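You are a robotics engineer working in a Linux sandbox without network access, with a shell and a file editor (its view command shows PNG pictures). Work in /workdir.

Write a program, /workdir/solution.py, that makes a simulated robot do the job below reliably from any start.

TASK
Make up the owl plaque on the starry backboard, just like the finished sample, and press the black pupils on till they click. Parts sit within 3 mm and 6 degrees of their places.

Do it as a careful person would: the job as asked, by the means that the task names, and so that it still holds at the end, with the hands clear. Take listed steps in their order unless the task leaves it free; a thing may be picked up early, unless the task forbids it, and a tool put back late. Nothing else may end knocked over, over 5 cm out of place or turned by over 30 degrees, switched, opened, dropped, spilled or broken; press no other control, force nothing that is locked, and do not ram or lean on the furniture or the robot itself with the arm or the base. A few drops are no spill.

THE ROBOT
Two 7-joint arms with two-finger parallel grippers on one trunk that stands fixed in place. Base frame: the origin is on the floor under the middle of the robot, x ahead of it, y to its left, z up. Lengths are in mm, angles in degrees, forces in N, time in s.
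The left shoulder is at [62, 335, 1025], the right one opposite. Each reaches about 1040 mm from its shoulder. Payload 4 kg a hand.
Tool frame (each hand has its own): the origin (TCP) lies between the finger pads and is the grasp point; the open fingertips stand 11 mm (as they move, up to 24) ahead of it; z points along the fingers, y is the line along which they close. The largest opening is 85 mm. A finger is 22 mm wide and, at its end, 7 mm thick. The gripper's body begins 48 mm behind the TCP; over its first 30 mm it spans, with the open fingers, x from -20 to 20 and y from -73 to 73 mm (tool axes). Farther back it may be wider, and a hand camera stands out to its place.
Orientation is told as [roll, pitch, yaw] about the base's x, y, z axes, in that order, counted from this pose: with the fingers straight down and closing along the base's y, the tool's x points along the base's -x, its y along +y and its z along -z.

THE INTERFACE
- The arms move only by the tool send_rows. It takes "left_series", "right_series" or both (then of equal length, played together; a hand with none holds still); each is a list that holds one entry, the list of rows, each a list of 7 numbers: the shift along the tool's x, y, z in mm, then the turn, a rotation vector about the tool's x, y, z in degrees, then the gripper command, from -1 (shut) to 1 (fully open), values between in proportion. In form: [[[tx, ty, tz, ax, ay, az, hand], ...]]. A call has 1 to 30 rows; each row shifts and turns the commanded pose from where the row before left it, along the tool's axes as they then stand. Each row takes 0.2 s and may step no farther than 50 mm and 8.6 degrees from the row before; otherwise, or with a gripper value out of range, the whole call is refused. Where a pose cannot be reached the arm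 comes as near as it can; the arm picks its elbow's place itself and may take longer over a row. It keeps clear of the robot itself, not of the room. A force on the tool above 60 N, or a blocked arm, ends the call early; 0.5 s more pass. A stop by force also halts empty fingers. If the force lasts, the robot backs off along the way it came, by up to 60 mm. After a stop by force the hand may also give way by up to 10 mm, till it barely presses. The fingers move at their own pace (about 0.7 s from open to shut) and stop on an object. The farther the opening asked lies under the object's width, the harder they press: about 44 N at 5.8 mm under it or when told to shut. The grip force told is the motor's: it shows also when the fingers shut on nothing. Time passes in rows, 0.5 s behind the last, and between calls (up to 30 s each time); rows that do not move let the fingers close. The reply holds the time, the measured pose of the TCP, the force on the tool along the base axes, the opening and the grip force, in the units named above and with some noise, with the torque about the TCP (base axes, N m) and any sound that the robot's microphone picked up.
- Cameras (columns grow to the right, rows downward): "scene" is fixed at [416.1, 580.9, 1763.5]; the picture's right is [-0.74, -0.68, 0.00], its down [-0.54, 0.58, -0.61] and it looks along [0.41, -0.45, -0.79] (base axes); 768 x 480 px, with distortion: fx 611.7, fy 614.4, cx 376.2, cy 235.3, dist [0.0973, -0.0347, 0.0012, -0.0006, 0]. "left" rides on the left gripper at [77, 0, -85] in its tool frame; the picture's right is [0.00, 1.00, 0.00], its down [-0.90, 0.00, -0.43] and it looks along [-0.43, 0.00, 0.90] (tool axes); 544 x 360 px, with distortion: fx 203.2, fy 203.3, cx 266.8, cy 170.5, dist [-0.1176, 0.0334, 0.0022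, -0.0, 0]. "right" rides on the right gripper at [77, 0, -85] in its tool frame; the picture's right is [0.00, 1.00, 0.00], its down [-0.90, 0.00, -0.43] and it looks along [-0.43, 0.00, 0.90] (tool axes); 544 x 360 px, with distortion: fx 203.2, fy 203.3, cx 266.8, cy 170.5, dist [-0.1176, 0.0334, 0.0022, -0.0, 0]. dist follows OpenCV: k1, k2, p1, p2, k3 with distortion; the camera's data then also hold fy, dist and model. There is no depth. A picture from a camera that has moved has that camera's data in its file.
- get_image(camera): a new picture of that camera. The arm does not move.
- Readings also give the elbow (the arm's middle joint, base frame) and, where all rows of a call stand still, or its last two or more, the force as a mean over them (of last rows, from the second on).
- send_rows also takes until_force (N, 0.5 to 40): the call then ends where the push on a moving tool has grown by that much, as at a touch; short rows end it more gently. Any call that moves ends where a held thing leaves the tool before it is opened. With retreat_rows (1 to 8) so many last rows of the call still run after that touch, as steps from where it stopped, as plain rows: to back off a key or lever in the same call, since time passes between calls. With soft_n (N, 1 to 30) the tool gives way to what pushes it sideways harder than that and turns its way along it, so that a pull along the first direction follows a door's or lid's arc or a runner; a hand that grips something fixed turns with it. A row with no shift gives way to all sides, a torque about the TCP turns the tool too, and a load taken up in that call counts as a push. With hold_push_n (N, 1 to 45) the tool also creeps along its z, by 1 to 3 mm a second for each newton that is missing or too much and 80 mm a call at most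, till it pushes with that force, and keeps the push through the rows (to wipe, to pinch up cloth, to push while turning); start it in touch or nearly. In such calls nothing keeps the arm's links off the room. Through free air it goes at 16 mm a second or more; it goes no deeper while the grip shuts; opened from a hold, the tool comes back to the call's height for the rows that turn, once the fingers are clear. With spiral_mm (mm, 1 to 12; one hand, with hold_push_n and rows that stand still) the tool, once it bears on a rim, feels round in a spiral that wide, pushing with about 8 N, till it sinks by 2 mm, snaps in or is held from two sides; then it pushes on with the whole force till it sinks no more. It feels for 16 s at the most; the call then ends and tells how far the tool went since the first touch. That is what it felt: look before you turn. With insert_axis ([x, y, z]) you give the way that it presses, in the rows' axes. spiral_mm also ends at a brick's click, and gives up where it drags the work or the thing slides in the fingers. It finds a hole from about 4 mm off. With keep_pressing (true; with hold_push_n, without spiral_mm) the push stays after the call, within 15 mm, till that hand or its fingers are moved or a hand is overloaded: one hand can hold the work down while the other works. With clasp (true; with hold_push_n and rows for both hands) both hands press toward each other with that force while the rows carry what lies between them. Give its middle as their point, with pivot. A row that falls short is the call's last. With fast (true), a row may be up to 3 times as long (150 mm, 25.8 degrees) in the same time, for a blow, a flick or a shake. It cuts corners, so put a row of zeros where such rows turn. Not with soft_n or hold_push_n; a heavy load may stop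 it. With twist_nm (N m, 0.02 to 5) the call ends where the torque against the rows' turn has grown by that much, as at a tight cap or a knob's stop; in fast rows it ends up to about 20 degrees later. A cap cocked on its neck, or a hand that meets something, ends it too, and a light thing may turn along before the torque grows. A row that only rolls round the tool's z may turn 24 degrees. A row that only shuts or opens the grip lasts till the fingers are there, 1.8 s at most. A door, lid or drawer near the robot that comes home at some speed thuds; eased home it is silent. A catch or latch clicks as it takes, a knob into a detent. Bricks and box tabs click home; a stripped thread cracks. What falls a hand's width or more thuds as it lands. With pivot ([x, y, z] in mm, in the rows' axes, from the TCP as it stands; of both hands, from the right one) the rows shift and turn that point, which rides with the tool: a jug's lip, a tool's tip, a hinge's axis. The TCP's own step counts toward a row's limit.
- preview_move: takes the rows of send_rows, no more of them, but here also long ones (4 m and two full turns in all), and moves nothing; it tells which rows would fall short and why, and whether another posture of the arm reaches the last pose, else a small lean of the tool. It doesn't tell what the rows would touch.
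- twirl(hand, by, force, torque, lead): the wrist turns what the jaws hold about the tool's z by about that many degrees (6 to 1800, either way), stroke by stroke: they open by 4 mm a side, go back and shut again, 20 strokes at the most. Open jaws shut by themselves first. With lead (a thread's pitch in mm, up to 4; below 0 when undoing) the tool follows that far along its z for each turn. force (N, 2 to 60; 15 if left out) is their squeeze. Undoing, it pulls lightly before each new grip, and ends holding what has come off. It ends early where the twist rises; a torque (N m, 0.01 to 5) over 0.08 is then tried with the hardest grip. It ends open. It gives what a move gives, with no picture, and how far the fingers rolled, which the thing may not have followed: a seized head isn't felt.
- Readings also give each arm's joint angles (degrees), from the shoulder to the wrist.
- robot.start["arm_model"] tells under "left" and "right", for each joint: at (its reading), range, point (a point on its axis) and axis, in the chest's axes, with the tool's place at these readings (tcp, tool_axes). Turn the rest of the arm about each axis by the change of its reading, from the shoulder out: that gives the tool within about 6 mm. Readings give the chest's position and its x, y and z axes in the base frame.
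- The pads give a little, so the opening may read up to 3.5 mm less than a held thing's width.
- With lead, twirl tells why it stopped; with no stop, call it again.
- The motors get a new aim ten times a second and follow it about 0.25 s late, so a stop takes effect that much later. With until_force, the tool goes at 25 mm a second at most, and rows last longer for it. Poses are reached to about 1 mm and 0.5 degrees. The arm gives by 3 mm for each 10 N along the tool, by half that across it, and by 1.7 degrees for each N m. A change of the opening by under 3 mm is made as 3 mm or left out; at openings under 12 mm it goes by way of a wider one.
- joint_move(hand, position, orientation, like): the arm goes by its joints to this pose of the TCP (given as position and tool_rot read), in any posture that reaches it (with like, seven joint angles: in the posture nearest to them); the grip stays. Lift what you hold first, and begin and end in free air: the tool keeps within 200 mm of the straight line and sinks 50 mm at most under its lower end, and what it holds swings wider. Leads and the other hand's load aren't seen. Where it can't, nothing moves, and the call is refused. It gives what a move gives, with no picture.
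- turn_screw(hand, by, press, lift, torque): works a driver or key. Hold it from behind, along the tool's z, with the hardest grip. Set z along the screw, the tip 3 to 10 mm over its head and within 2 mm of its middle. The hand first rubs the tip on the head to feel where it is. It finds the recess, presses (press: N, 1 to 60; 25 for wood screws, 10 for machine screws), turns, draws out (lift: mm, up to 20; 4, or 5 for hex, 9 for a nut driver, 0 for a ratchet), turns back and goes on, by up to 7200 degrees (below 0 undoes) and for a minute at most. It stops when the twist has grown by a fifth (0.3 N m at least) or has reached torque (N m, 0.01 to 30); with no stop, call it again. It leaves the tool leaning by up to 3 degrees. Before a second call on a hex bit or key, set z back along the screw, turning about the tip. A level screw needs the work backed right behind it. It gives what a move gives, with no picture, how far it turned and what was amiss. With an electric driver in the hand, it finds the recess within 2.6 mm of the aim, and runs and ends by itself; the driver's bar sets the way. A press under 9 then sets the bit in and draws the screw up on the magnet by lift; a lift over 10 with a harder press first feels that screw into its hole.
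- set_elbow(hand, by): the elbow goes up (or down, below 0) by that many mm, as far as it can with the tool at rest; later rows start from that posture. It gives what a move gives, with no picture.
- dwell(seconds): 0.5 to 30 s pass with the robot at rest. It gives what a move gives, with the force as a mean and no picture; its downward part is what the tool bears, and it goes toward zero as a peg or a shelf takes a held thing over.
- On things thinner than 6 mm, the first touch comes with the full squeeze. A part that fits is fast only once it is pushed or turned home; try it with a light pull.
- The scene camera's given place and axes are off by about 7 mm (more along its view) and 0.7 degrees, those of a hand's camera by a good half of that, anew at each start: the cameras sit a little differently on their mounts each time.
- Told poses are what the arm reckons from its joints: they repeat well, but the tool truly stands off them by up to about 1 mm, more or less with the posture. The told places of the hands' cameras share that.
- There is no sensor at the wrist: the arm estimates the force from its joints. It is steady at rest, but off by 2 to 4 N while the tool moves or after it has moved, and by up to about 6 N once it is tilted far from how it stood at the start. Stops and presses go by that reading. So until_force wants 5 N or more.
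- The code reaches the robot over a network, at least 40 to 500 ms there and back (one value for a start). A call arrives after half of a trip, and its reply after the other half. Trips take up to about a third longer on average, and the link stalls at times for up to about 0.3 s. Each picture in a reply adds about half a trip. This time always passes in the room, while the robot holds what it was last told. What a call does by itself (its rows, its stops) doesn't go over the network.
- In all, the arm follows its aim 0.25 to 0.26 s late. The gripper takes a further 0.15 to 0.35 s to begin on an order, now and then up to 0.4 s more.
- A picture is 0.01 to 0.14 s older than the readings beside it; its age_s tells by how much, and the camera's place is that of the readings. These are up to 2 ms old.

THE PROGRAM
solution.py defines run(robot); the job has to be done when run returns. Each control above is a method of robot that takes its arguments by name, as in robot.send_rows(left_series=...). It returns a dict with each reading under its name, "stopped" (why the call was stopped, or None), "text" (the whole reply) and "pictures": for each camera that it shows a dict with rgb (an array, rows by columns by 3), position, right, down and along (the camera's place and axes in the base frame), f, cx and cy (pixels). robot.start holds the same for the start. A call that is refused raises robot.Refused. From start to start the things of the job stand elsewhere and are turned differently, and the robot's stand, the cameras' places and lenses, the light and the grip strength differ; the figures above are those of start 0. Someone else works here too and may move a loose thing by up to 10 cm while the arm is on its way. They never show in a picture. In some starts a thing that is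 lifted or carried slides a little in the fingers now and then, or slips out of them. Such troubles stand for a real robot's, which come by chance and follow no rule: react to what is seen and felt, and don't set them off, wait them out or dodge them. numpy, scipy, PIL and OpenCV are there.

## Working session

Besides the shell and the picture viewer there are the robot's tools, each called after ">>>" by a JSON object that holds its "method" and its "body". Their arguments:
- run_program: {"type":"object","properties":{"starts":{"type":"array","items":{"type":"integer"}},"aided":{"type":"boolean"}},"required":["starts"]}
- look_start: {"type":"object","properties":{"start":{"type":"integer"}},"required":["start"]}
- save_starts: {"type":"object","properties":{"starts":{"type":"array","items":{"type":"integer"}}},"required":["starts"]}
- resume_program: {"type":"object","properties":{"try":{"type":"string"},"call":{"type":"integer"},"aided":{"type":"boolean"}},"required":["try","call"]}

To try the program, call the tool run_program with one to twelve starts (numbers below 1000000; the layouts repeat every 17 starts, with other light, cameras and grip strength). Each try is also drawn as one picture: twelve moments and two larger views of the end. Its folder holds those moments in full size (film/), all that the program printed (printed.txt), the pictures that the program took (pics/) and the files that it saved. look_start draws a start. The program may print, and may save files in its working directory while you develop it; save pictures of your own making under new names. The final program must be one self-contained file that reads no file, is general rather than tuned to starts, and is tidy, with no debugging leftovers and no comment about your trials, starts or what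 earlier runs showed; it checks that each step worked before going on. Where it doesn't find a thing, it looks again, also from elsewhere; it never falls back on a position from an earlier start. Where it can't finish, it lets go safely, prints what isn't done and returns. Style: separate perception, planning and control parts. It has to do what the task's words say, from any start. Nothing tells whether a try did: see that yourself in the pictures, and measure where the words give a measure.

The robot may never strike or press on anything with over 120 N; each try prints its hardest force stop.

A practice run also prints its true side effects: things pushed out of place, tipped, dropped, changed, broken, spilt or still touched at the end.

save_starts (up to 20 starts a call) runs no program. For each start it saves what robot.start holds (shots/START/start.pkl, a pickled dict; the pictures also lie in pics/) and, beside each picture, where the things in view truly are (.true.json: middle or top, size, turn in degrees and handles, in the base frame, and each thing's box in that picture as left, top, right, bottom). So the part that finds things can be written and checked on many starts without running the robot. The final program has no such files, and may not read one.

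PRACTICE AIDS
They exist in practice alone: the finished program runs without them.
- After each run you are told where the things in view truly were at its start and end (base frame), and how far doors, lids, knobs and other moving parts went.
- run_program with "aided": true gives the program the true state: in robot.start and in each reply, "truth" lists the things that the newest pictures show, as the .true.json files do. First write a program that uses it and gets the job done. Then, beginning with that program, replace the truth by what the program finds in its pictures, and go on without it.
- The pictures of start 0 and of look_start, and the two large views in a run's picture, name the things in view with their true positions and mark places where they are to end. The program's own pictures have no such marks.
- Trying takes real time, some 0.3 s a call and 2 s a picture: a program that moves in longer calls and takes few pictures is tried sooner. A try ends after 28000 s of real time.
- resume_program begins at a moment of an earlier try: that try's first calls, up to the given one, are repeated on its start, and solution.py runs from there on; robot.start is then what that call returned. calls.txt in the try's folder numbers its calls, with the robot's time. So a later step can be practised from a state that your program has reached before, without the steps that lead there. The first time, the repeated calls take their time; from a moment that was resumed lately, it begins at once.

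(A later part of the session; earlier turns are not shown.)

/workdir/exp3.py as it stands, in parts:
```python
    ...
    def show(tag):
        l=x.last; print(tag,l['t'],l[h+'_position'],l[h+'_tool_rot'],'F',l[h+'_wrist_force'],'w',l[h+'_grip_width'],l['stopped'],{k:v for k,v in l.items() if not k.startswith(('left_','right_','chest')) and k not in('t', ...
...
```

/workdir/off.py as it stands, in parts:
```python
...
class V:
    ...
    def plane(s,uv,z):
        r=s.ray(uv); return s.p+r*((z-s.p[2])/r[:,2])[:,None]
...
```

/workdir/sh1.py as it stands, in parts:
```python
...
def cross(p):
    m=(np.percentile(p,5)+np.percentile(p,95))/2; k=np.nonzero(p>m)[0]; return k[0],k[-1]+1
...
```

View /workdir/v/a.png

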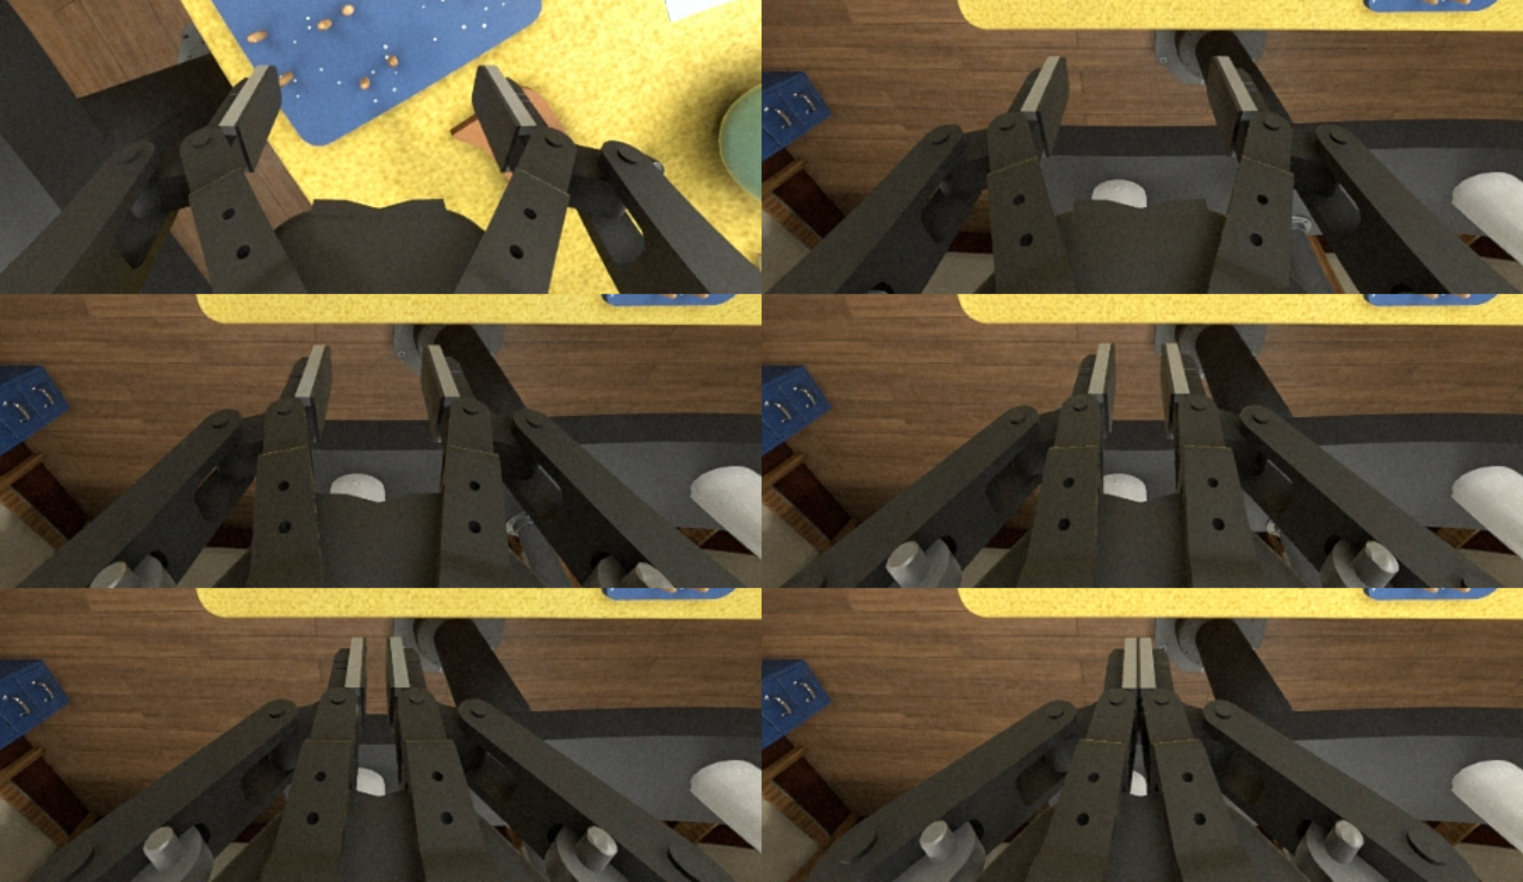

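```bash
mkdir -p /workdir/src && cd /workdir/src && cat > a_models.py <<'E'
"""Makes up the owl plaque: sets every part on its pegs and presses the pupils home.

Lengths are in mm, angles in degrees, forces in N. A pose is a 4 x 4 matrix.
The file has five sections: models, perception, planning, control and the job.
"""
from dataclasses import dataclass, field
from functools import cached_property
from itertools import product

import cv2
import numpy as np
from numpy.linalg import inv, norm
from scipy.optimize import least_squares
from scipy.spatial.transform import Rotation

# ======================================================================================
# Models: poses, the hand, the parts and the plaque
# ======================================================================================


def frame(x=0.0, y=0.0, z=0.0, yaw=0.0):
    """A level pose."""
    c, s = np.cos(np.radians(yaw)), np.sin(np.radians(yaw))
    return np.array([[c, -s, 0, x], [s, c, 0, y], [0, 0, 1, z], [0, 0, 0, 1.0]])


def twist(step):
    """The pose given by a shift and a rotation vector."""
    pose = np.eye(4)
    pose[:3, :3] = cv2.Rodrigues(np.radians(np.asarray(step[3:6], float)))[0]
    pose[:3, 3] = step[:3]
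    return pose


def untwist(pose):
    """The shift and rotation vector of a pose."""
    return np.r_[pose[:3, 3], Rotation.from_matrix(pose[:3, :3]).as_rotvec(degrees=True)]


def apply(pose, points):
    return np.asarray(points, float) @ pose[:3, :3].T + pose[:3, 3]


def raised(pose, height):
    return frame(z=height) @ pose


def yaw_of(pose):
    return np.degrees(np.arctan2(pose[1, 0], pose[0, 0]))


def lean_of(pose):
    """The angle between a pose's z axis and the vertical."""
    return np.degrees(np.arccos(min(1.0, abs(pose[2, 2]))))


def levelled(pose, z):
    return frame(pose[0, 3], pose[1, 3], z, yaw_of(pose))


def wrap(angle, period=360.0):
    return (angle + period / 2) % period - period / 2


def gap(a, b):
    """The level distance between two poses."""
    return norm(a[:2, 3] - b[:2, 3])


def at_height(points, z):
    return np.c_[points, np.full(len(points), float(z))]


def tool_pose(position, heading, tilt=0.0):
    """The fingers down, the camera's side toward heading, and leaning that way by tilt."""
    return frame(*position, heading) @ twist([0, 0, 0, 0, -tilt, 0]) @ np.diag([1.0, -1, -1, 1])


def heading_and_tilt(tool):
    return wrap(np.degrees(np.arctan2(tool[1, 1], tool[0, 1])) + 90), np.degrees(np.arcsin(tool[2, 0]))


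# ---- The hand, in its tool frame ----

FULL_OPENING = 85.0
PAD_HALF_WIDTH = 11.0
PAD_THICKNESS = 7.5


def fingertip(opening):
    """How far the fingertips stand ahead of the TCP: the fingers swing on 57.5 mm links."""
    return np.sqrt(57.49 ** 2 - (37 - (FULL_OPENING - opening) / 2) ** 2) - 33


def box(xs, ys, zs):
    return np.array(list(product(xs, ys, zs)), float)


def hand_solids(opening):
    """The corners of convex solids that make up the hand: two pads, two linkages, the palm."""
    half, tip = opening / 2, fingertip(opening)
    pad = box((-PAD_HALF_WIDTH, PAD_HALF_WIDTH), (half, half + PAD_THICKNESS), (tip - 38, tip))
    linkage = np.vstack([box((-13, 13), (half + 1, half + 14), (tip - 35,)),
                         box((-19, 19), (half + 2, half + 29), (tip - 46,)),
                         box((-20, 20), (6, 60), (-62,))])
    mirror = [1, -1, 1]
    return [pad, pad * mirror, linkage, linkage * mirror, box((-20, 20), (-42, 42), (-62, -48))]


# ---- The parts; each frame lies in the underside, midway between the holes ----

THICKNESS = 9.0
HOLE_RADIUS = 3.4


def oval(x, y, rx, ry=None, count=72):
    turn = np.linspace(0, 2 * np.pi, count, endpoint=False)
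    return np.c_[x + rx * np.cos(turn), y + (ry or rx) * np.sin(turn)]


def hull(*point_sets):
    return cv2.convexHull(np.vstack(point_sets).astype(np.float32))[:, 0].astype(float)


def slab(x0, x1, y0, y1, radius=0.05):
    return hull(*[oval(x, y, radius) for x in (x0 + radius, x1 - radius) for y in (y0 + radius, y1 - radius)])


def mirrored(*pieces):
    return [*pieces, *[hull(piece * [-1, 1]) for piece in pieces]]


def rim(polygon, spacing):
    """Evenly spaced points and outward normals round a convex polygon, without its sharp corners."""
    closed = np.vstack([polygon, polygon[:1]])
    run = np.r_[0, np.cumsum(norm(np.diff(closed, axis=0), axis=1))]
    count = max(8, round(run[-1] / spacing))
    stations = (np.arange(count) + 0.5) * run[-1] / count

    def point(shift):
        return np.stack([np.interp((stations + shift) % run[-1], run, closed[:, i]) for i in (0, 1)], 1)

    chord = point(0.8) - point(-0.8)
    smooth = norm(chord, axis=1) > 1.55
    normals = np.c_[chord[:, 1], -chord[:, 0]] / norm(chord, axis=1)[:, None]
    return point(0)[smooth], normals[smooth]


def depth_in(polygon, points):
    """How far points lie inside a convex polygon; negative outside."""
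    contour = polygon.astype(np.float32)
    return np.array([cv2.pointPolygonTest(contour, (float(x), float(y)), True) for x, y in points])


@dataclass
class Grip:
    """Where the fingers may close on a part: the middle, the line's angle and the width."""
    x: float
    y: float
    angle: float
    width: float
    cost: float = 0.0
    height: float = 0.0


@dataclass(eq=False)
class Kind:
    """A flat part: convex pieces, holes through it and pegs (outline, top) standing on it."""
    name: str
    colour: str
    pieces: list
    holes: list = field(default_factory=list)
    grips: list = field(default_factory=list)
    period: float = 360.0
    pegs: list = field(default_factory=list)
    dome: list = field(default_factory=list)

    @property
    def height(self):
        return self.dome[-1][1] if self.dome else THICKNESS

    @cached_property
    def radius(self):
        return norm(np.vstack(self.pieces), axis=1).max()

    @cached_property
    def solids(self):
        """The corners of the convex solids that make up the part, without its pegs."""
        cap = [at_height(oval(0, 0, radius), z) for radius, z in self.dome]
        return [np.vstack([at_height(piece, 0), at_height(piece, THICKNESS), *cap]) for piece in self.pieces]

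    @cached_property
    def edges(self):
        """Points on the top face's edges, normals out of the wood, and which of them rim a hole."""
        found = []
        for piece in self.pieces:
            points, normals = rim(piece, np.clip(self.radius / 20, 1.2, 4))
            free = np.ones(len(points), bool)
            for other in self.pieces:
                if other is not piece:
                    free &= depth_in(other, points + 0.3 * normals) < -0.8
            found.append(np.c_[points, normals, np.zeros(len(points))][free])
        for hole in self.holes:
            points, normals = rim(hole, 1.2)
            found.append(np.c_[points, -normals, np.ones(len(points))])
        found = np.vstack(found)
        return at_height(found[:, :2], THICKNESS), at_height(found[:, 2:4], 0), found[:, 4] > 0

    @cached_property
    def footprint(self):
        """A grid of points that covers the underside."""
        line = np.arange(-self.radius, self.radius, np.clip(self.radius / 10, 1.5, 6))
        grid = np.array(list(product(line, line)))
        inside = np.max([depth_in(piece, grid) for piece in self.pieces], axis=0) > 0
        return at_height(grid[inside], 0)


def bores(*centres):
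    return [oval(x, y, HOLE_RADIUS) for x, y in centres]


def dowels(height, *centres):
    return [(oval(x, y, 3.0, count=12), THICKNESS + height) for x, y in centres]


def round_grips(width):
    return [Grip(0, 0, angle, width) for angle in range(0, 180, 15)]


BOARD = Kind("backboard", "blue", [slab(-75, 75, -100.25, 99.75, 14)], pegs=[
    *dowels(24.5, (-22, 47), (22, 47)),
    *dowels(20, (0, -20.3), (0, -38.3), (-17, -81.5), (17, -81.5)),
    *dowels(11, (-45.05, -13.45), (45.05, -13.45), (-48.45, -37.25), (48.45, -37.25))])
BRANCH = Kind("branch", "green", [slab(-66, 66, -9, 9, 8.99)], bores((-17, 0), (17, 0)),
              [Grip(0, 0, 90, 18)], period=180)
BODY = Kind("body", "brown", [oval(0, 0, 29, 39)], bores((0, -9), (0, 9)),
            [Grip(0, 0, 0, 58), Grip(0, 0, 90, 78, cost=4)], period=180)
HEAD = Kind("head", "brown",
            [slab(-48, 48, -34, 23, 24), *mirrored(hull([(44.4, 11.5), (19.7, 23), (25, 10)], oval(44.1, 35.5, 1.5)))],
            bores((-22, 0), (22, 0)),
            [Grip(0, -5.5, 90, 57), Grip(0, -24, 0, 5, cost=5, height=THICKNESS),
             Grip(0, -24, 90, 5, cost=5, height=THICKNESS)],
            pegs=[(slab(-2.5, 2.5, -26.5, -21.5), 20.0)])
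WING = Kind("wing", "teal", [hull(oval(0, 5, 13, 27), oval(0, -36, 2))], bores((0, -12), (0, 12)),
            [Grip(0, 5, 0, 26)])
FEET = Kind("feet", "brown",
            [slab(-10, 10, -5.3, 5.3),
             *mirrored(slab(5.5, 28.5, -6, 6), *[oval(x, y, 4.5) for x in (10, 17, 24) for y in (-6, 6)])],
            bores((-17, 0), (17, 0)),
            [Grip(0, 0, 0, 57), Grip(0, 0, 90, 21, cost=1)], period=180)
HEART = Kind("heart", "pink", mirrored(hull(oval(9.6, 10.6, 13), oval(0, -21.6, 2))), bores((0, -9), (0, 9)),
             [Grip(1.5, 4.8, 35.8, 41.6), Grip(-1.5, 4.8, -35.8, 41.6), Grip(0, 10.6, 0, 45.2, cost=1)])
BEAK = Kind("beak", "brown", [hull(*[oval(x, y, 1) for x, y in ((0, 9.5), (-8, 0), (8, 0), (0, -14.5))])],
            [slab(-2.9, 2.9, -2.9, 2.9)],
            [Grip(0, 0, 29, 16), Grip(0, 0, -29, 16), Grip(0, 0, 0, 18, cost=2)])
EYE = Kind("eye disc", "white", [oval(0, 0, 19)], bores((0, 0)), round_grips(38), period=0)
PUPIL = Kind("pupil", "black", [oval(0, 0, 9)], [], round_grips(18), period=0,
             dome=[(6.5, 10.8), (3.5, 11.7), (0.5, 12.0)])

STARS = at_height([
    (28.39, 82.31), (-17.54, 75.1), (52.26, 73.19), (32.42, 70.97), (48.44, 60.82), (-57.44, 56.15),
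    (15.54, 55.65), (58.15, 54.03), (-57.33, 48.17), (51.32, 41.17), (27.24, 37.98), (-51.68, 37.14),
    (-27.97, 33.93), (24.76, 24.03), (-61.76, 23.77), (48.31, 19.38), (8.57, 18.18), (-56.13, 12.03),
    (-15.05, -3.28), (-39.59, -8.67), (34.88, -12.58), (54.2, -15.96), (-9.6, -16.25), (64.23, -23.01),
    (-40.51, -24.29), (-29.8, -27.66), (45.57, -29.3), (-64.93, -38.49), (64.35, -38.64), (-27.87, -44.88),
    (-44.14, -45.81), (-9.83, -47.94), (-3.94, -50.62), (39.68, -53.65), (25.3, -59.28), (-0.88, -64.65),
    (-39.54, -66.4), (32.93, -84.33), (-68.81, -87.58)], THICKNESS)


@dataclass(eq=False)
class Place:
    """Where a part belongs on the backboard, how far the pegs rise above it, and what lies under it."""
    name: str
    kind: Kind
    pose: np.ndarray
    peg_length: float
    needs: tuple = ()


PLACES = [
    Place("left wing", WING, frame(-46.75, -25.35, 9, -8.1), 11),
    Place("right wing", WING, frame(46.75, -25.35, 9, 8.1), 11),
    Place("branch", BRANCH, frame(0, -81.5, 9), 20),
    Place("head", HEAD, frame(0, 47, 9), 24.5),
    Place("body", BODY, frame(0, -29.3, 9), 20),
    Place("feet", FEET, frame(0, -81.5, 18), 11, ("branch",)),
    Place("heart", HEART, frame(0, -29.3, 18), 11, ("body",)),
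    Place("beak", BEAK, frame(0, 23, 18), 11, ("head",)),
    Place("left eye disc", EYE, frame(-22, 47, 18), 15.5, ("head",)),
    Place("right eye disc", EYE, frame(22, 47, 18), 15.5, ("head",)),
    Place("left pupil", PUPIL, frame(-22, 47, 27), 6.5, ("left eye disc",)),
    Place("right pupil", PUPIL, frame(22, 47, 27), 6.5, ("right eye disc",)),
]
KINDS = list(dict.fromkeys(place.kind for place in PLACES))
E
cat > b_perception.py <<'E'


# ======================================================================================
# Perception: colour masks, finding and fitting parts, the backboard, calibration
# ======================================================================================

FIRMLY_LEVEL = (0.1, 0.1)
ON_TABLE = (20, 20, 0.5, *FIRMLY_LEVEL, 20)


def camera_pose(picture):
    """The camera's pose as the robot tells it."""
    u, _, vt = np.linalg.svd(np.array([picture[axis] for axis in ("right", "down", "along")], float).T)
    pose = np.eye(4)
    pose[:3, :3], pose[:3, 3] = u @ vt, picture["position"]
    return pose


class View:
    """A hand camera's picture, with the tool's pose and opening and the camera's mount on the tool."""

    def __init__(self, picture, tool, mount, opening):
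        self.rgb = picture["rgb"]
        self.focal = np.array([picture["f"], picture["fy"]], float)
        self.centre = np.array([picture["cx"], picture["cy"]], float)
        self.dist = np.array(picture["dist"], float)
        self.size = np.array(self.rgb.shape[1::-1])
        self.tool, self.mount, self.opening = tool, mount, opening

    @property
    def camera(self):
        return self.tool @ self.mount

    def project(self, points):
        local = apply(inv(self.camera), points)
        depth = np.maximum(local[..., 2], 1.0)
        x, y = local[..., 0] / depth, local[..., 1] / depth
        r2 = np.minimum(x * x + y * y, 4.0)
        k1, k2, p1, p2, k3 = self.dist
        radial = 1 + r2 * (k1 + r2 * (k2 + r2 * k3))
        bent = np.stack([x * radial + 2 * p1 * x * y + p2 * (r2 + 2 * x * x),
                         y * radial + 2 * p2 * x * y + p1 * (r2 + 2 * y * y)], -1)
        return np.clip(bent * self.focal + self.centre, -4000, 4000)

    def on_plane(self, pixels, z):
        """Where the rays through pixels meet a level plane."""
        bent = (np.reshape(pixels, (-1, 1, 2)) - self.centre) / self.focal
        flat = cv2.undistortPointsIter(bent, np.eye(3), self.dist, None, None, (3, 30, 1e-9))[:, 0]
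        rays = at_height(flat, 1) @ self.camera[:3, :3].T
        origin = self.camera[:3, 3]
        return origin + rays * ((z - origin[2]) / np.minimum(rays[:, 2], -1e-3))[:, None]

    def sample(self, image, pixels):
        """Interpolated values at a list or a grid of pixels; zero outside the picture."""
        grid = np.float32(pixels if pixels.ndim == 3 else pixels[None])
        values = cv2.remap(image, grid, None, cv2.INTER_LINEAR)
        return values if pixels.ndim == 3 else values[0]

    def shadow_of(self, solids, pose, margin=0):
        """The pixels that convex solids cover."""
        mask = np.zeros(self.rgb.shape[:2], np.uint8)
        for solid in solids:
            outline = hull(self.project(apply(pose, solid)))
            cv2.fillConvexPoly(mask, np.int32(np.round(outline * 8)), 1, shift=3)
        return cv2.dilate(mask, np.ones((2 * margin + 1, 2 * margin + 1), np.uint8)).astype(np.float32)

    @cached_property
    def unhidden(self):
        """1 where the hand does not hide the scene."""
        solids = hand_solids(self.opening)
        return (1 - self.shadow_of(solids[:2], self.tool, 1)) * (1 - self.shadow_of(solids[2:], self.tool, 4))

    @cached_property
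    def smooth(self):
        return cv2.GaussianBlur(self.rgb.astype(np.float32), (0, 0), 0.6)

    @cached_property
    def masks(self):
        """A mask for each colour. Brown is told from the yellow cloth by the cloth's own hue."""
        hue, saturation, value = cv2.split(cv2.cvtColor(self.smooth / 255, cv2.COLOR_RGB2HSV))
        lit = value > 0.2
        yellow = (hue > 34) & (hue < 66) & (saturation > 0.35) & (value > 0.4)
        cloth = np.median(hue[yellow]) if yellow.any() else 48.0
        border = (cloth + 25) / 2

        def hued(low, high, least):
            return ((hue - low) % 360 < high - low) & (saturation > least) & lit

        masks = {"cloth": hued(border, cloth + 16, 0.28), "brown": hued(10, border, 0.33),
                 "green": hued(cloth + 20, 140, 0.22), "teal": hued(145, 202, 0.2), "blue": hued(203, 245, 0.3),
                 "pink": hued(-45, 12, 0.1) & (value > 0.4), "white": (saturation < 0.26) & (value > 0.55),
                 "black": (value < 0.34) & (saturation * value < 0.09)}
        for colour in ("teal", "black"):
            masks[colour] = cv2.morphologyEx(np.uint8(masks[colour]), cv2.MORPH_CLOSE, np.ones((3, 3), np.uint8))
        return {colour: np.float32(mask) * self.unhidden for colour, mask in masks.items()}

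    def share_seen(self, kind, pose):
        """The share of a part's top face that the picture would show."""
        return self.sample(self.unhidden, self.project(apply(raised(pose, THICKNESS), kind.footprint))).mean()

    def share_coloured(self, kind, pose):
        """The share of a part's visible top face that has the part's colour."""
        pixels = self.project(apply(raised(pose, THICKNESS), kind.footprint))
        return self.sample(self.masks[kind.colour], pixels).sum() / max(self.sample(self.unhidden, pixels).sum(), 1)

    @cached_property
    def stars(self):
        """The middles of small bright dots on blue, to a fraction of a pixel."""
        grey = self.rgb.mean(axis=2)
        glow = np.float32(grey - cv2.medianBlur(np.uint8(grey), 11))
        soft = cv2.GaussianBlur(glow, (0, 0), 0.8)
        peaks = (soft == cv2.dilate(soft, np.ones((5, 5)))) & (soft > 12)
        peaks[:5] = peaks[-5:] = peaks[:, :5] = peaks[:, -5:] = False
        dy, dx = np.mgrid[-5:6, -5:6]
        core = np.hypot(dx, dy) < 4
        ring = ~core & (np.hypot(dx, dy) < 5.6)
        found = []
        for v, u in zip(*np.nonzero(peaks)):
            window = np.s_[v - 5:v + 6, u - 5:u + 6]
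            if self.masks["blue"][window][ring].mean() < 0.95 or self.rgb[v, u, 2] < 0.8 * self.rgb[v, u, 0]:
                continue
            if np.abs(glow[window][ring]).max() < 0.35 * glow[v, u]:
                weight = np.clip(glow[window] - 0.15 * glow[v, u], 0, None) * core
                found.append([u + (weight * dx).sum() / weight.sum(), v + (weight * dy).sum() / weight.sum()])
        return np.reshape(found, (-1, 2))


@dataclass
class Sighting:
    """A pose read from a picture, with a score from 0 to 1 for how well it explains the picture."""
    pose: np.ndarray
    score: float


def match_outline(view, kind, spot, reach, z):
    """Slides and turns a part's outline over a rectified colour mask, within reach of a spot."""
    cell = np.clip(kind.radius / 22, 0.8, 3.0)
    camera = view.camera[:3, 3]
    side = (camera[:2] - spot) * THICKNESS / (camera[2] - z)
    ring_cells = int(np.ceil(5 / cell))
    half = int((kind.radius + norm(side)) / cell) + ring_cells + 2
    span = half + int(reach / cell)
    line = np.arange(-span, span + 1) * cell
    grid = np.stack(np.broadcast_arrays(spot[0] + line[None], spot[1] + line[:, None], z + THICKNESS), -1)
    pixels = view.project(grid)
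    colour, cloth = (view.sample(view.masks[name], pixels) for name in (kind.colour, "cloth"))
    around = 0.5 * (cloth - view.sample(view.unhidden, pixels)) - 0.5 * colour
    best = Sighting(np.eye(4), -1.0)
    for yaw in np.arange(0, kind.period or 1, np.clip(400 / kind.radius, 4, 12)):
        top, whole = np.zeros((2, 2 * half + 1, 2 * half + 1), np.uint8)
        for piece in kind.pieces:
            outline = piece @ frame(yaw=yaw)[:2, :2].T
            cv2.fillConvexPoly(top, np.int32((outline * 0.96 / cell + half) * 16), 1, shift=4)
            cv2.fillConvexPoly(whole, np.int32((hull(outline, outline + side) / cell + half) * 16), 1, shift=4)
        ring = cv2.dilate(whole, cv2.getStructuringElement(cv2.MORPH_ELLIPSE, (2 * ring_cells + 1,) * 2)) - whole
        scores = (cv2.matchTemplate(colour, np.float32(top / top.sum()), cv2.TM_CCORR)
                  + cv2.matchTemplate(around, np.float32(ring / ring.sum()), cv2.TM_CCORR))
        _, score, _, corner = cv2.minMaxLoc(scores)
        if score > best.score:
            best = Sighting(frame(*(spot + (np.array(corner) + half - span) * cell), z, yaw), score)
    return best


def detect(view, kind, z, least_score=0.45):
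    """Rough sightings of a kind of part lying at height z, one for each blob of its colour."""
    mask = np.uint8(view.masks[kind.colour])
    count, _, stats, middles = cv2.connectedComponentsWithStats(mask)
    area = cv2.contourArea(np.float32(hull(*kind.pieces)))
    found = []
    for label in range(1, count):
        spot, right, below = view.on_plane(middles[label] + np.array([[0, 0], [1, 0], [0, 1]]), z + THICKNESS)
        pixel_area = abs(np.cross(right - spot, below - spot)[2])
        blob_area = stats[label, cv2.CC_STAT_AREA] * pixel_area
        if pixel_area < 9 and 0.35 * area < blob_area < 2 * area + 7000:
            spare = max(blob_area - 1.8 * area, 0)
            reach = 0.4 * kind.radius + 3 + np.sqrt(spare)
            found.append(match_outline(view, kind, spot[:2], reach, z))
    return sorted((s for s in found if s.score > least_score), key=lambda s: -s.score)


def expected_edges(view, kind, pose):
    """A part's edge points, their outward normals in the picture, and how far each can be trusted."""
    if kind.dome:
        corners = kind.solids[0]
        pixels = view.project(apply(pose, corners))
        order = cv2.convexHull(np.float32(pixels), returnPoints=False)[:, 0]
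        chords = np.roll(pixels[order], -1, axis=0) - pixels[order]
        lengths = norm(chords, axis=1)
        points = (corners[order] + np.roll(corners[order], -1, axis=0)) / 2
        return points, np.c_[chords[:, 1], -chords[:, 0]] / lengths[:, None], np.clip(lengths, 0.3, 2)
    points, normals, on_hole = kind.edges
    pixels = view.project(apply(pose, points))
    along = view.project(apply(pose, points + 0.1 * np.cross([0, 0, 1], normals))) - pixels
    across = np.c_[-along[:, 1], along[:, 0]] / norm(along, axis=1)[:, None]
    flank = ((view.project(apply(pose, points * [1, 1, 0])) - pixels) * across).sum(axis=1)
    return points, across, np.where((flank > 0.3) & (flank < 2.5) & ~on_hole, 0.15, 1.0)


def find_edges(view, kind, pose, pixels, normals, reach, unhidden):
    """For each edge point: how far along its normal the face's colour ends (NaN if nowhere)."""
    face = view.project(apply(pose @ frame(z=THICKNESS), kind.footprint))
    face = face[view.sample(view.masks[kind.colour] * unhidden, face) > 0.9]
    if len(face) < 5:
        return np.full(len(pixels), np.nan)
    face_colour = np.median(view.sample(view.smooth, face), axis=0)
    offsets = np.arange(-reach - 2.5, reach + 1.6, 0.5)
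    profile = view.sample(view.smooth, pixels[:, None] + offsets[None, :, None] * normals[:, None])
    slope = norm(profile[:, 2:] - profile[:, :-2], axis=2)[:, 3:]
    before, here, after = slope[:, :-2], slope[:, 1:-1], slope[:, 2:]
    at = offsets[5:-2]
    inside = profile[:, 1:len(at) + 1]
    shade = np.clip((inside @ face_colour) / (face_colour @ face_colour), 0.85, 1.15)
    likeness = np.exp(-(norm(inside - shade[..., None] * face_colour, axis=2) / 35) ** 2)
    merit = np.where((here >= before) & (here > after) & (here > 6), np.sqrt(np.minimum(here, 40)), 0)
    merit *= likeness * np.exp(-0.5 * (at / reach) ** 2)
    rows, best = np.arange(len(pixels)), merit.argmax(axis=1)
    before, here, after = before[rows, best], here[rows, best], after[rows, best]
    found = at[best] + 0.25 * (before - after) / np.minimum(before - 2 * here + after, -1e-6)
    return np.where(merit[rows, best] > 0.5, found, np.nan)


def match_stars(view, pose, tolerance):
    """The pattern's stars that have a dot in the picture, and those dots."""
    if not len(view.stars):
        return STARS[:0], view.stars
    distances = norm(view.project(apply(pose, STARS))[:, None] - view.stars[None], axis=2)
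    paired = distances.min(axis=0) < tolerance
    return STARS[distances.argmin(axis=0)[paired]], view.stars[paired]


def fit(view, kind, start, spread=ON_TABLE, axes=None, reaches=(6, 4, 2.5, 1.5), hidden=None):
    """Refines a pose by the part's edges (and the backboard's stars).

    spread tells how far the pose may differ from start, along and about the given axes.
    """
    axes = start if axes is None else axes
    local = inv(axes) @ start
    unhidden = view.unhidden if hidden is None else view.unhidden * (1 - hidden)
    stiffness = 1 / np.r_[spread, 0.25] ** 2
    state = np.zeros(7)

    def posed(step):
        return axes @ twist(step) @ local

    def motion(points):
        """The points' pixels, and how they move with the six numbers of the pose."""
        pixels = view.project(apply(posed(state), points))
        moved = [view.project(apply(posed(state + 0.01 * unit), points)) for unit in np.eye(7)[:6]]
        return pixels, np.stack([(m - pixels) / 0.01 for m in moved], -1)

    score = 0.0
    for reach in reaches:
        points, normals, trust = expected_edges(view, kind, posed(state))
        pixels, slopes = motion(points)
        seen = np.minimum(view.sample(unhidden, pixels - 2 * normals), view.sample(unhidden, pixels + normals)) > 0.99
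        offsets = find_edges(view, kind, posed(state), pixels, normals, reach, unhidden)
        used = seen & np.isfinite(offsets)
        if used.sum() < 8:
            return Sighting(posed(state), 0.0)
        jacobian = np.c_[np.einsum("ij,ijk->ik", normals, slopes), np.ones(len(points))][used]
        errors = offsets[used] - state[6]
        weights = trust[used] * min(1, 30 / trust[used].sum()) / 0.35 ** 2
        if kind is BOARD:
            stars, dots = match_stars(view, posed(state), reach + 0.5)
            pixels, slopes = motion(stars)
            jacobian = np.vstack([jacobian, np.c_[slopes.reshape(-1, 6), np.zeros(2 * len(stars))]])
            errors = np.r_[errors, (dots - pixels).ravel()]
            weights = np.r_[weights / 2, np.full(2 * len(stars), 1 / 0.15 ** 2)]
        step = np.zeros(7)
        for scale in np.array([1, 0.5, 0.3, 0.25]) * reach:
            robust = weights / (1 + ((errors - jacobian @ step) / scale) ** 2)
            step = np.linalg.solve(jacobian.T @ (robust[:, None] * jacobian) + np.diag(stiffness),
                                   jacobian.T @ (robust * errors) - stiffness * state)
        state = state + step
        agrees = np.abs(errors - jacobian @ step)[:used.sum()] < 0.8
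        score = trust[used][agrees].sum() / trust[seen].sum()
    return Sighting(posed(state), score)


def recognise_board(view, z):
    """The backboard's pose from its pattern of stars alone, or None."""
    if len(view.stars) < 6:
        return None
    dots = view.on_plane(view.stars, z + THICKNESS) @ [1, 1j, 0]
    stars = STARS @ [1, 1j, 0]
    nearness = np.zeros((480, 480), np.float32)
    nearness[np.int32(np.round(2 * stars.imag + 240)), np.int32(np.round(2 * stars.real + 240))] = 1
    nearness = np.exp(-(cv2.distanceTransform(np.uint8(nearness == 0), cv2.DIST_L2, 5) / 3) ** 2)
    first, second = np.nonzero(~np.eye(len(stars), dtype=bool))
    best_votes, best = 0, None
    for i in range(min(len(dots), 20)):
        j = np.argsort(np.abs(dots - dots[i]))[2 * len(dots) // 3]
        turns = (stars[second] - stars[first]) / (dots[j] - dots[i])
        fitting = np.abs(np.abs(turns) - 1) < 0.12
        mapped = stars[first[fitting], None] + turns[fitting, None] * (dots - dots[i])
        rows, columns = (np.int32(np.clip(2 * part + 240.5, 0, 479)) for part in (mapped.imag, mapped.real))
        votes = nearness[rows, columns].sum(axis=1)
        if len(votes) and votes.max() > best_votes:
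            best_votes, best = votes.max(), mapped[votes.argmax()]
    if best_votes < max(5, 0.4 * len(dots)):
        return None
    distances = np.abs(best[:, None] - stars[None])
    paired = distances.min(axis=1) < 2
    points, pixels = STARS[distances.argmin(axis=1)[paired]], view.stars[paired]
    turn, shift = np.polyfit(points @ [1, 1j, 0], dots[paired], 1)
    solved = least_squares(lambda p: (view.project(apply(frame(*p), points)) - pixels).ravel(),
                           [shift.real, shift.imag, z, np.degrees(np.angle(turn))], loss="soft_l1")
    return frame(*solved.x)


def calibrate(views, boards, table_z):
    """A camera's true mount and the backboard's pose, from views of the stars and the table's height."""
    mount = views[0].mount
    pairs = [match_stars(view, board, 2.5) for view, board in zip(views, boards)]

    def errors(p):
        board = frame(p[6], p[7], table_z, p[8])
        for view in views:
            view.mount = mount @ twist(p[:6])
        misses = [(view.project(apply(board, stars)) - dots).ravel() for view, (stars, dots) in zip(views, pairs)]
        return np.concatenate([*misses, p[:3] / 10, p[3:6] / 0.15])

    solved = least_squares(errors, [0] * 6 + [*boards[0][:2, 3], yaw_of(boards[0])], loss="soft_l1")
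    misfit = np.sqrt(np.mean(errors(solved.x) ** 2))
    return views[0].mount, frame(*solved.x[6:8], table_z, solved.x[8]), misfit
E
cd /workdir; cat > dev.py <<'E'
import pickle,glob,json,time
exec(''.join(open(f).read() for f in sorted(glob.glob('/workdir/src/[a-c]_*.py'))))
def reading(r,h):
    T=np.eye(4); T[:3,:3]=Rotation.from_euler('xyz',r[h+'_tool_rot'],degrees=True).as_matrix()@np.diag([-1.,1,-1]); T[:3,3]=r[h+'_position']; return T
def draw(view,items,name=None,zoom=4,crop=None,pad=25):
    if crop is None:
        P=np.vstack([view.project(apply(T,np.vstack(k.solids))) for k,T in items]); lo=np.maximum(P.min(0)-pad,0).astype(int); hi=np.minimum(P.max(0)+pad,view.size).astype(int)
    else: lo,hi=np.array(crop[:2]),np.array(crop[2:])
    im=cv2.resize(view.rgb[lo[1]:hi[1],lo[0]:hi[0],::-1],None,fx=zoom,fy=zoom,interpolation=cv2.INTER_CUBIC).copy()
    for k,T in items:
        pts,n,tr=expected_edges(view,k,T); uv=view.project(apply(T,pts)); s=view.sample(view.unhidden,uv)
        for p,q in zip(uv,s): cv2.circle(im,tuple(np.int32(((p-lo+.5)*zoom-.5)*16)),14,(0,0,255) if q>.99 else (255,0,255),-1,cv2.LINE_AA,4)
    if name: cv2.imwrite(name,im)
    return im
def sheet(ims,name,cols=4,w=360,h=300):
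    out=np.zeros((h*((len(ims)+cols-1)//cols),w*cols,3),np.uint8)
    for i,im in enumerate(ims):
        s=min(w/im.shape[1],h/im.shape[0]); im=cv2.resize(im,None,fx=s,fy=s,interpolation=cv2.INTER_AREA)[:h,:w]
        out[i//cols*h:i//cols*h+im.shape[0],i%cols*w:i%cols*w+im.shape[1]]=im
    cv2.imwrite(name,out)
def dataset():
    A=pickle.load(open('runs/004_start2/log.pkl','rb')); M={'left':[],'right':[]}; out=[]
    for a,b in zip(A,A[1:]):
        if a[0]=='move' and b[0]!='move': M[b[1]].append(inv(reading(a[2],b[1]))@camera_pose(b[2]['pictures'][b[1]]))
    told={h:M[h][0]@twist(np.mean([untwist(inv(M[h][0])@m) for m in M[h]],0)) for h in M}
    for l in A:
        if l[0]=='move': continue
        p=l[2]['pictures'][l[1]]; w=42.5*(1+float(l[0][4:])) if l[0].startswith('grip') else 85
        out.append((l[0],l[1],View(p,camera_pose(p)@inv(told[l[1]]),told[l[1]],w)))
    return out
E
cat > t1.py <<'E'
from dev import *
D=dataset(); mounts={}
for h in('right','left'):
    vs=[v for t,a,v in D if t=='board' and a==h]
    t0=time.time(); bs=[recognise_board(v,760) for v in vs]; print(time.time()-t0,[len(v.stars) for v in vs],[b is not None for b in bs])
    told=vs[0].mount
    for sel in (range(len(vs)),[0,1,2,3],[4,5,6,7]):
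        for v in vs: v.mount=told
        m,b,e=calibrate([vs[i] for i in sel],[bs[i] for i in sel],759.3); print(h,np.round(untwist(inv(told)@m),2),np.round(untwist(b),2),round(e,2))
        if len(sel)>4: mounts[h]=m; B=b
    for t,a,v in D:
        if a==h: v.mount=mounts[h]
    for v in vs:
        s=fit(v,BOARD,B,(20,20,.5,.15,.15,20)); print(np.round(untwist(inv(B)@s.pose),2),round(s.score,2))
pickle.dump(mounts,open('v/mounts.pkl','wb'))
ims=[]
for t,a,v in D[-6:]:
    im=v.rgb[...,::-1].copy(); c,_=cv2.findContours(np.uint8(v.unhidden),cv2.RETR_LIST,cv2.CHAIN_APPROX_NONE); cv2.drawContours(im,c,-1,(0,0,255),1); ims.append(im[150:])
sheet(ims,'v/a.png',2,760,295)
E
python3 t1.py
```

```text
0.8050928115844727 [35, 34, 35, 34, 35, 35, 31, 32, 31, 34, 22, 32, 26, 33, 34, 18] [True, True, True, True, True, True, True, True, True, True, True, True, True, True, True, True]
right [ 3.030e+00  4.850e+00 -1.149e+01  7.000e-02  6.000e-02  1.000e-02] [515.66 -22.6  759.3    0.     0.   -88.62] 0.24
right [  3.1    4.65 -11.43   0.08   0.05  -0.03] [515.52 -22.33 759.3    0.     0.   -88.59] 0.13
right [  3.05   4.9  -11.38  -0.     0.08  -0.07] [515.24 -22.77 759.3    0.     0.   -88.55] 0.14
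[-0.29  0.03  0.19 -0.01  0.07 -0.01] 0.98
[-0.2   0.15 -0.13  0.04  0.02  0.01] 0.94
[-0.14 -0.05  0.09  0.    0.07  0.02] 0.93
[ 0.02 -0.01 -0.02  0.05 -0.01 -0.01] 0.92
[-0.05 -0.25  0.2   0.06 -0.12 -0.  ] 0.95
[-0.2  -0.4  -0.14 -0.01 -0.04 -0.01] 0.97
[ 0.19 -0.15  0.02  0.07 -0.14 -0.01] 0.95
[ 0.07 -0.12 -0.05 -0.   -0.12 -0.05] 0.97
[ 0.43  0.16 -0.04 -0.08 -0.1  -0.01] 0.92
[ 0.06  0.31  0.07 -0.07 -0.04 -0.04] 0.96
[ 0.09  0.1   0.05 -0.12 -0.09 -0.02] 0.92
[ 0.02  0.13 -0.05 -0.11 -0.18 -0.  ] 0.9
[-0.13 -0.12 -0.04  0.13 -0.05  0.03] 0.92
[ 0.11 -0.15 -0.25  0.02 -0.14  0.02] 0.93
[-0.03  0.15  0.11 -0.05  0.01 -0.  ] 0.96
[-0.15  0.09  0.05  0.    0.06  0.02] 0.94
0.46738433837890625 [34, 35, 34, 37, 31, 37, 30, 34, 34, 34] [True, True, True, True, True, True, True, True, True, True]
left [-0.87  3.44 -2.48 -0.65 -0.06 -0.01] [515.63 -23.12 759.3    0.     0.   -88.59] 0.26
left [-0.98  3.99 -2.26 -0.47 -0.07  0.02] [515.72 -23.22 759.3    0.     0.   -88.64] 0.23
left [-0.69  2.89 -2.68 -0.81 -0.08  0.02] [515.56 -23.27 759.3    0.     0.   -88.63] 0.38
[ 0.08 -0.    0.09  0.16  0.04 -0.03] 1.0
[-0.15  0.13  0.09  0.14  0.   -0.01] 0.95
[ 0.09 -0.06  0.17  0.04  0.13  0.01] 0.94
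[ 0.13  0.05  0.15 -0.    0.15 -0.02] 0.96
[-0.11 -0.01  0.12 -0.06  0.06 -0.02] 0.92
[ 0.1   0.05  0.21 -0.11  0.13  0.01] 0.97
[-0.06 -0.37  0.03 -0.16 -0.08 -0.  ] 0.96
[ 0.08  0.21 -0.16 -0.1  -0.08  0.  ] 0.94
[-0.03  0.18 -0.13  0.03 -0.09  0.03] 0.94
[-0.12 -0.03 -0.21 -0.06 -0.14  0.04] 0.95
```

View /workdir/v/a.png

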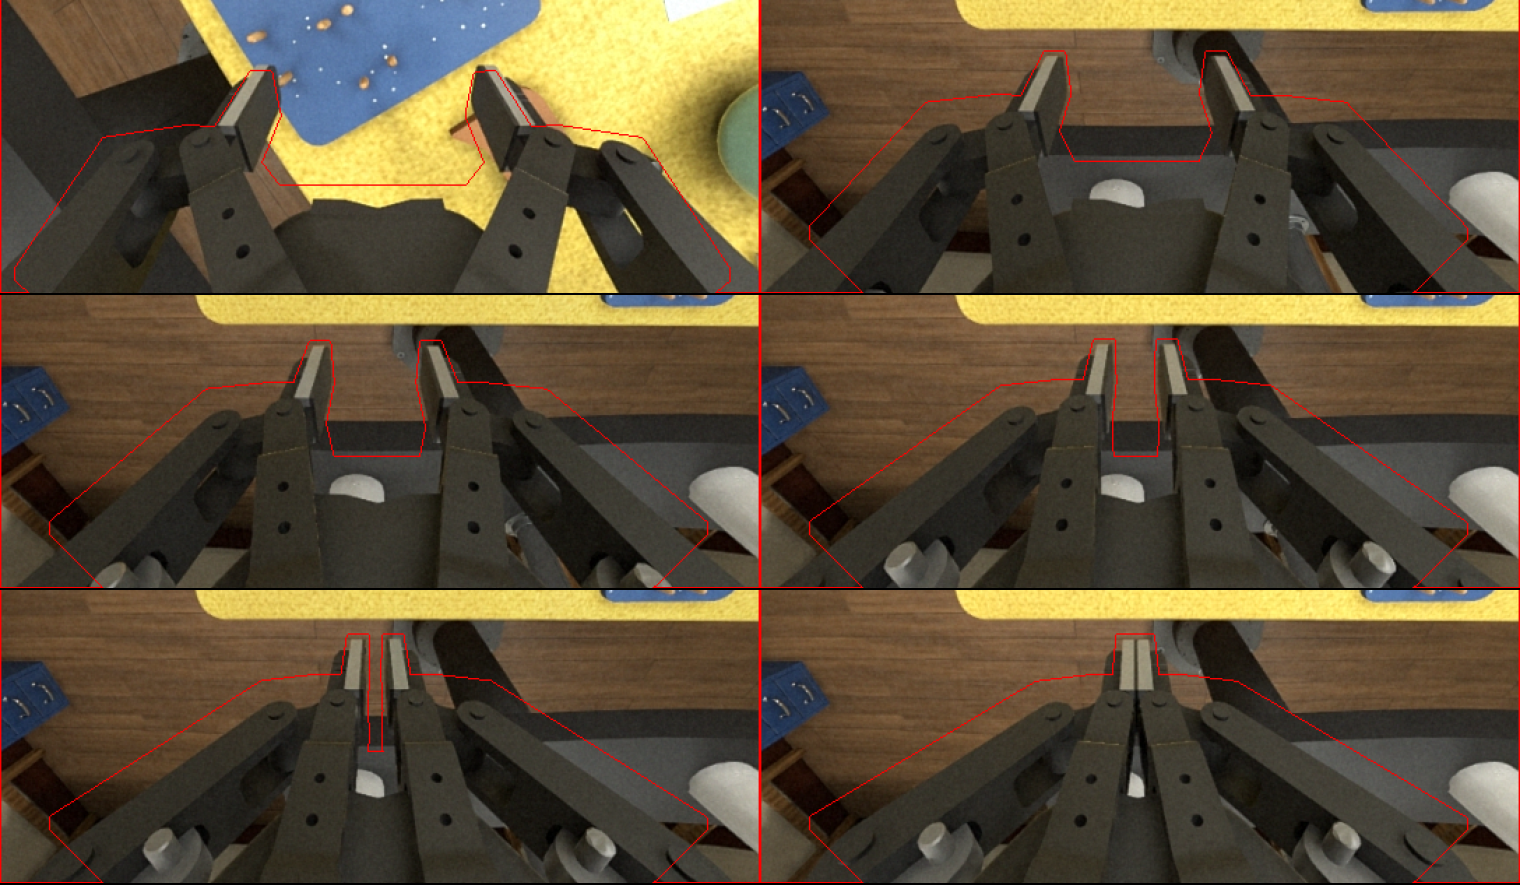

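```bash
cd /workdir; python3 - <<'E'
s=open('src/a_models.py').read()
a=s.index("    pad = box((-PAD_HALF"); b=s.index("# ---- The parts;")
s=s[:a]+'''    pad = np.vstack([box((-PAD_HALF_WIDTH, PAD_HALF_WIDTH), (half, half + PAD_THICKNESS), (tip - 38, tip)),
                     box((-7, 7), (half + 13,), (tip - 38, tip - 18))])
    linkage = np.vstack([box((-17, 17), (half + 2, half + 13), (tip - 42,)),
                         box((-13, 13), (half + 29,), (tip - 47,)),
                         box((-19, 19), (6, 58 + half / 3), (-80,))])
    mirror = [1, -1, 1]
    return [pad, pad * mirror, linkage, linkage * mirror, box((-22, 22), (-42, 42), (-100, -50))]


'''+s[b:]
open('src/a_models.py','w').write(s)
E
cat > t2.py <<'E'
from dev import *
import sys
D=dataset(); mounts=pickle.load(open('v/mounts.pkl','rb'))
for t,a,v in D: v.mount=mounts[a]
K={'head':HEAD,'beak':BEAK,'wing':WING,'feet':FEET,'heart':HEART,'pupil':PUPIL,'eye':EYE,'branch':BRANCH,'body':BODY}
ims=[]
for t,a,v in D:
    if t not in K: continue
    k=K[t]; t0=time.time(); S=detect(v,k,759.3); t1=time.time()
    F=[fit(v,k,s.pose) for s in S]; t2=time.time()
    print(t,a,'%.2f %.2f'%(t1-t0,t2-t1),' | '.join('%.2f→%.2f %s d%.1f'%(s.score,f.score,np.round([*f.pose[:3,3],yaw_of(f.pose)],1),gap(s.pose,f.pose)) for s,f in zip(S,F)))
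    if F: ims.append(draw(v,[(k,F[0].pose)],zoom=6,pad=8))
sheet(ims[::2],'v/a.png',5,310,270)
E
python3 t2.py
```

```text
head right 0.08 0.01 0.97→0.96 [ 555.8 -180.2  759.6   97.2] d0.9
head right 0.12 0.01 0.90→0.98 [ 555.5 -180.3  759.6   97.2] d1.8 | 0.58→0.14 [ 363.8 -265.4  759.4 -109.3] d3.2
head right 0.18 0.02 0.97→0.98 [ 555.4 -180.1  759.6   97.2] d0.5 | 0.69→0.17 [ 355.2 -452.6  759.3   33.5] d3.1 | 0.52→0.42 [356.   89.3 759.4 154.9] d5.8
head right 0.12 0.01 0.92→0.97 [ 555.6 -180.3  759.8   97.1] d0.8 | 0.54→0.21 [363.2 -49.3 759.4 -26.5] d4.0
beak right 0.34 0.01 0.90→0.89 [ 455.7 -167.2  759.6  154.7] d0.2 | 0.66→0.45 [ 527.5 -146.4  759.3 -113.6] d2.2 | 0.54→0.39 [383.3 -90.  759.4 148. ] d1.0
beak right 0.17 0.00 0.95→0.90 [ 414.7 -223.6  759.4  152.5] d0.1
beak right 0.19 0.01 0.96→0.92 [ 414.9 -223.   759.5  151.2] d0.2 | 0.67→0.55 [ 739.5 -382.2  759.3 -104.8] d4.9 | 0.65→0.45 [ 527.2 -145.7  759.3 -112.8] d2.0
beak right 0.37 0.01 0.82→0.83 [ 415.4 -223.4  759.4  151.8] d4.0 | 0.77→0.55 [ 667.  -455.1  759.3  178.5] d1.1 | 0.74→0.53 [ 533.6 -225.8  759.1 -176. ] d4.8
wing right 0.05 0.01 0.80→0.93 [ 465.7 -258.6  759.4  -19.4] d0.5
wing right 0.06 0.01 0.81→0.93 [ 465.3 -258.4  759.4  -19.3] d0.6
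wing right 0.06 0.01 0.80→1.00 [ 465.5 -258.7  759.6  -19.4] d0.9
wing right 0.06 0.01 0.80→0.95 [ 465.6 -258.9  759.4  -19.5] d1.3
feet right 0.04 0.02 0.92→1.00 [ 482.  -463.3  759.4   50.7] d0.3
feet right 0.08 0.01 0.93→0.99 [ 481.9 -462.6  759.4   50.8] d0.4 | 0.54→0.29 [ 382.8 -486.8  759.4   90.2] d2.7 | 0.50→0.32 [ 383.4 -301.7  759.3   89.5] d3.5
feet right 0.06 0.01 0.92→1.00 [ 482.2 -462.9  759.3   50.7] d0.3 | 0.56→0.26 [ 677.4 -500.   759.1   96. ] d2.2
feet right 0.07 0.01 0.90→1.00 [ 482.1 -463.3  759.3   50.8] d0.3 | 0.59→0.13 [ 563.1 -226.3  759.2   26.9] d5.6
heart left 0.05 0.01 0.87→0.99 [461.9 359.  759.5  43.8] d0.4
heart left 0.06 0.01 0.89→0.99 [461.7 359.  759.4  43.9] d0.4
heart left 0.05 0.00 0.87→0.99 [461.9 358.8 759.2  43.9] d0.2
heart left 0.05 0.01 0.88→0.99 [461.6 358.9 759.   43.8] d0.5
pupil left 0.03 0.01 0.49→0.80 [475.7 252.  759.2   0. ] d0.8
pupil left 0.04 0.02 0.55→0.26 [379.2 210.5 759.3  -3.1] d4.7 | 0.54→0.38 [270.   -9.4 759.3  -0. ] d11.2 | 0.50→0.83 [475.7 252.1 759.1   0. ] d1.0 | 0.45→0.12 [427.   44.3 759.4  -0. ] d9.5
pupil left 0.04 0.01 0.59→0.28 [386.6 222.5 759.4  -0. ] d1.0 | 0.58→0.00 [174.2 473.4 759.4  -1.1] d7.5 | 0.52→0.79 [475.6 252.4 759.2   0. ] d0.8
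pupil left 0.02 0.01 0.56→0.89 [475.8 252.3 759.2   0. ] d0.8 | 0.52→0.21 [533.4  60.8 759.4   1.9] d4.0
eye left 0.04 0.01 0.97→1.00 [6.108e+02 3.871e+02 7.591e+02 1.000e-01] d0.1 | 0.55→0.43 [7.054e+02 3.515e+02 7.593e+02 3.000e-01] d2.0
eye left 0.03 0.01 0.97→1.00 [6.106e+02 3.872e+02 7.589e+02 3.000e-01] d0.0 | 0.47→0.24 [711.6 359.3 758.7  -1.5] d2.8
eye left 0.02 0.01 0.97→1.00 [6.106e+02 3.870e+02 7.589e+02 1.000e-01] d0.0
eye left 0.04 0.01 0.97→1.00 [6.106e+02 3.871e+02 7.589e+02 6.000e-01] d0.0
branch left 0.04 0.01 0.82→1.00 [579.2 275.9 759.3   2.8] d0.7
branch left 0.05 0.01 0.65→0.52 [554.8 274.6 759.3   2.7] d0.9
branch left 0.05 0.01 0.83→1.00 [579.3 275.8 759.5   2.8] d0.6
branch left 0.05 0.00 0.66→0.56 [585.2 276.1 759.4   2.7] d0.1
body left 0.04 0.01 0.97→0.94 [567.5 197.6 759.5  87.3] d0.5
body left 0.07 0.01 0.98→0.95 [567.1 197.4 759.1  87.8] d0.1 | 0.52→0.26 [360.2 318.5 759.2 160.4] d1.0
body left 0.08 0.02 0.96→0.96 [567.1 197.3 759.   87.4] d0.9 | 0.58→0.27 [3.777e+02 4.540e+02 7.593e+02 4.000e-01] d6.8 | 0.54→0.37 [362.7 -78.4 759.5 114.2] d6.3
body left 0.06 0.01 0.98→0.99 [567.  197.4 759.2  87.6] d0.1 | 0.61→0.33 [365.3  59.6 759.3 120.4] d2.9
wing left 0.05 0.01 0.88→0.94 [503.  106.8 759.1  95.3] d1.0
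wing left 0.06 0.01 0.89→0.92 [503.1 106.8 759.2  95.2] d0.4
wing left 0.06 0.01 0.89→0.98 [502.9 106.7 759.4  95.3] d0.3
wing left 0.05 0.01 0.89→0.94 [503.1 106.9 759.3  95.1] d0.7
```

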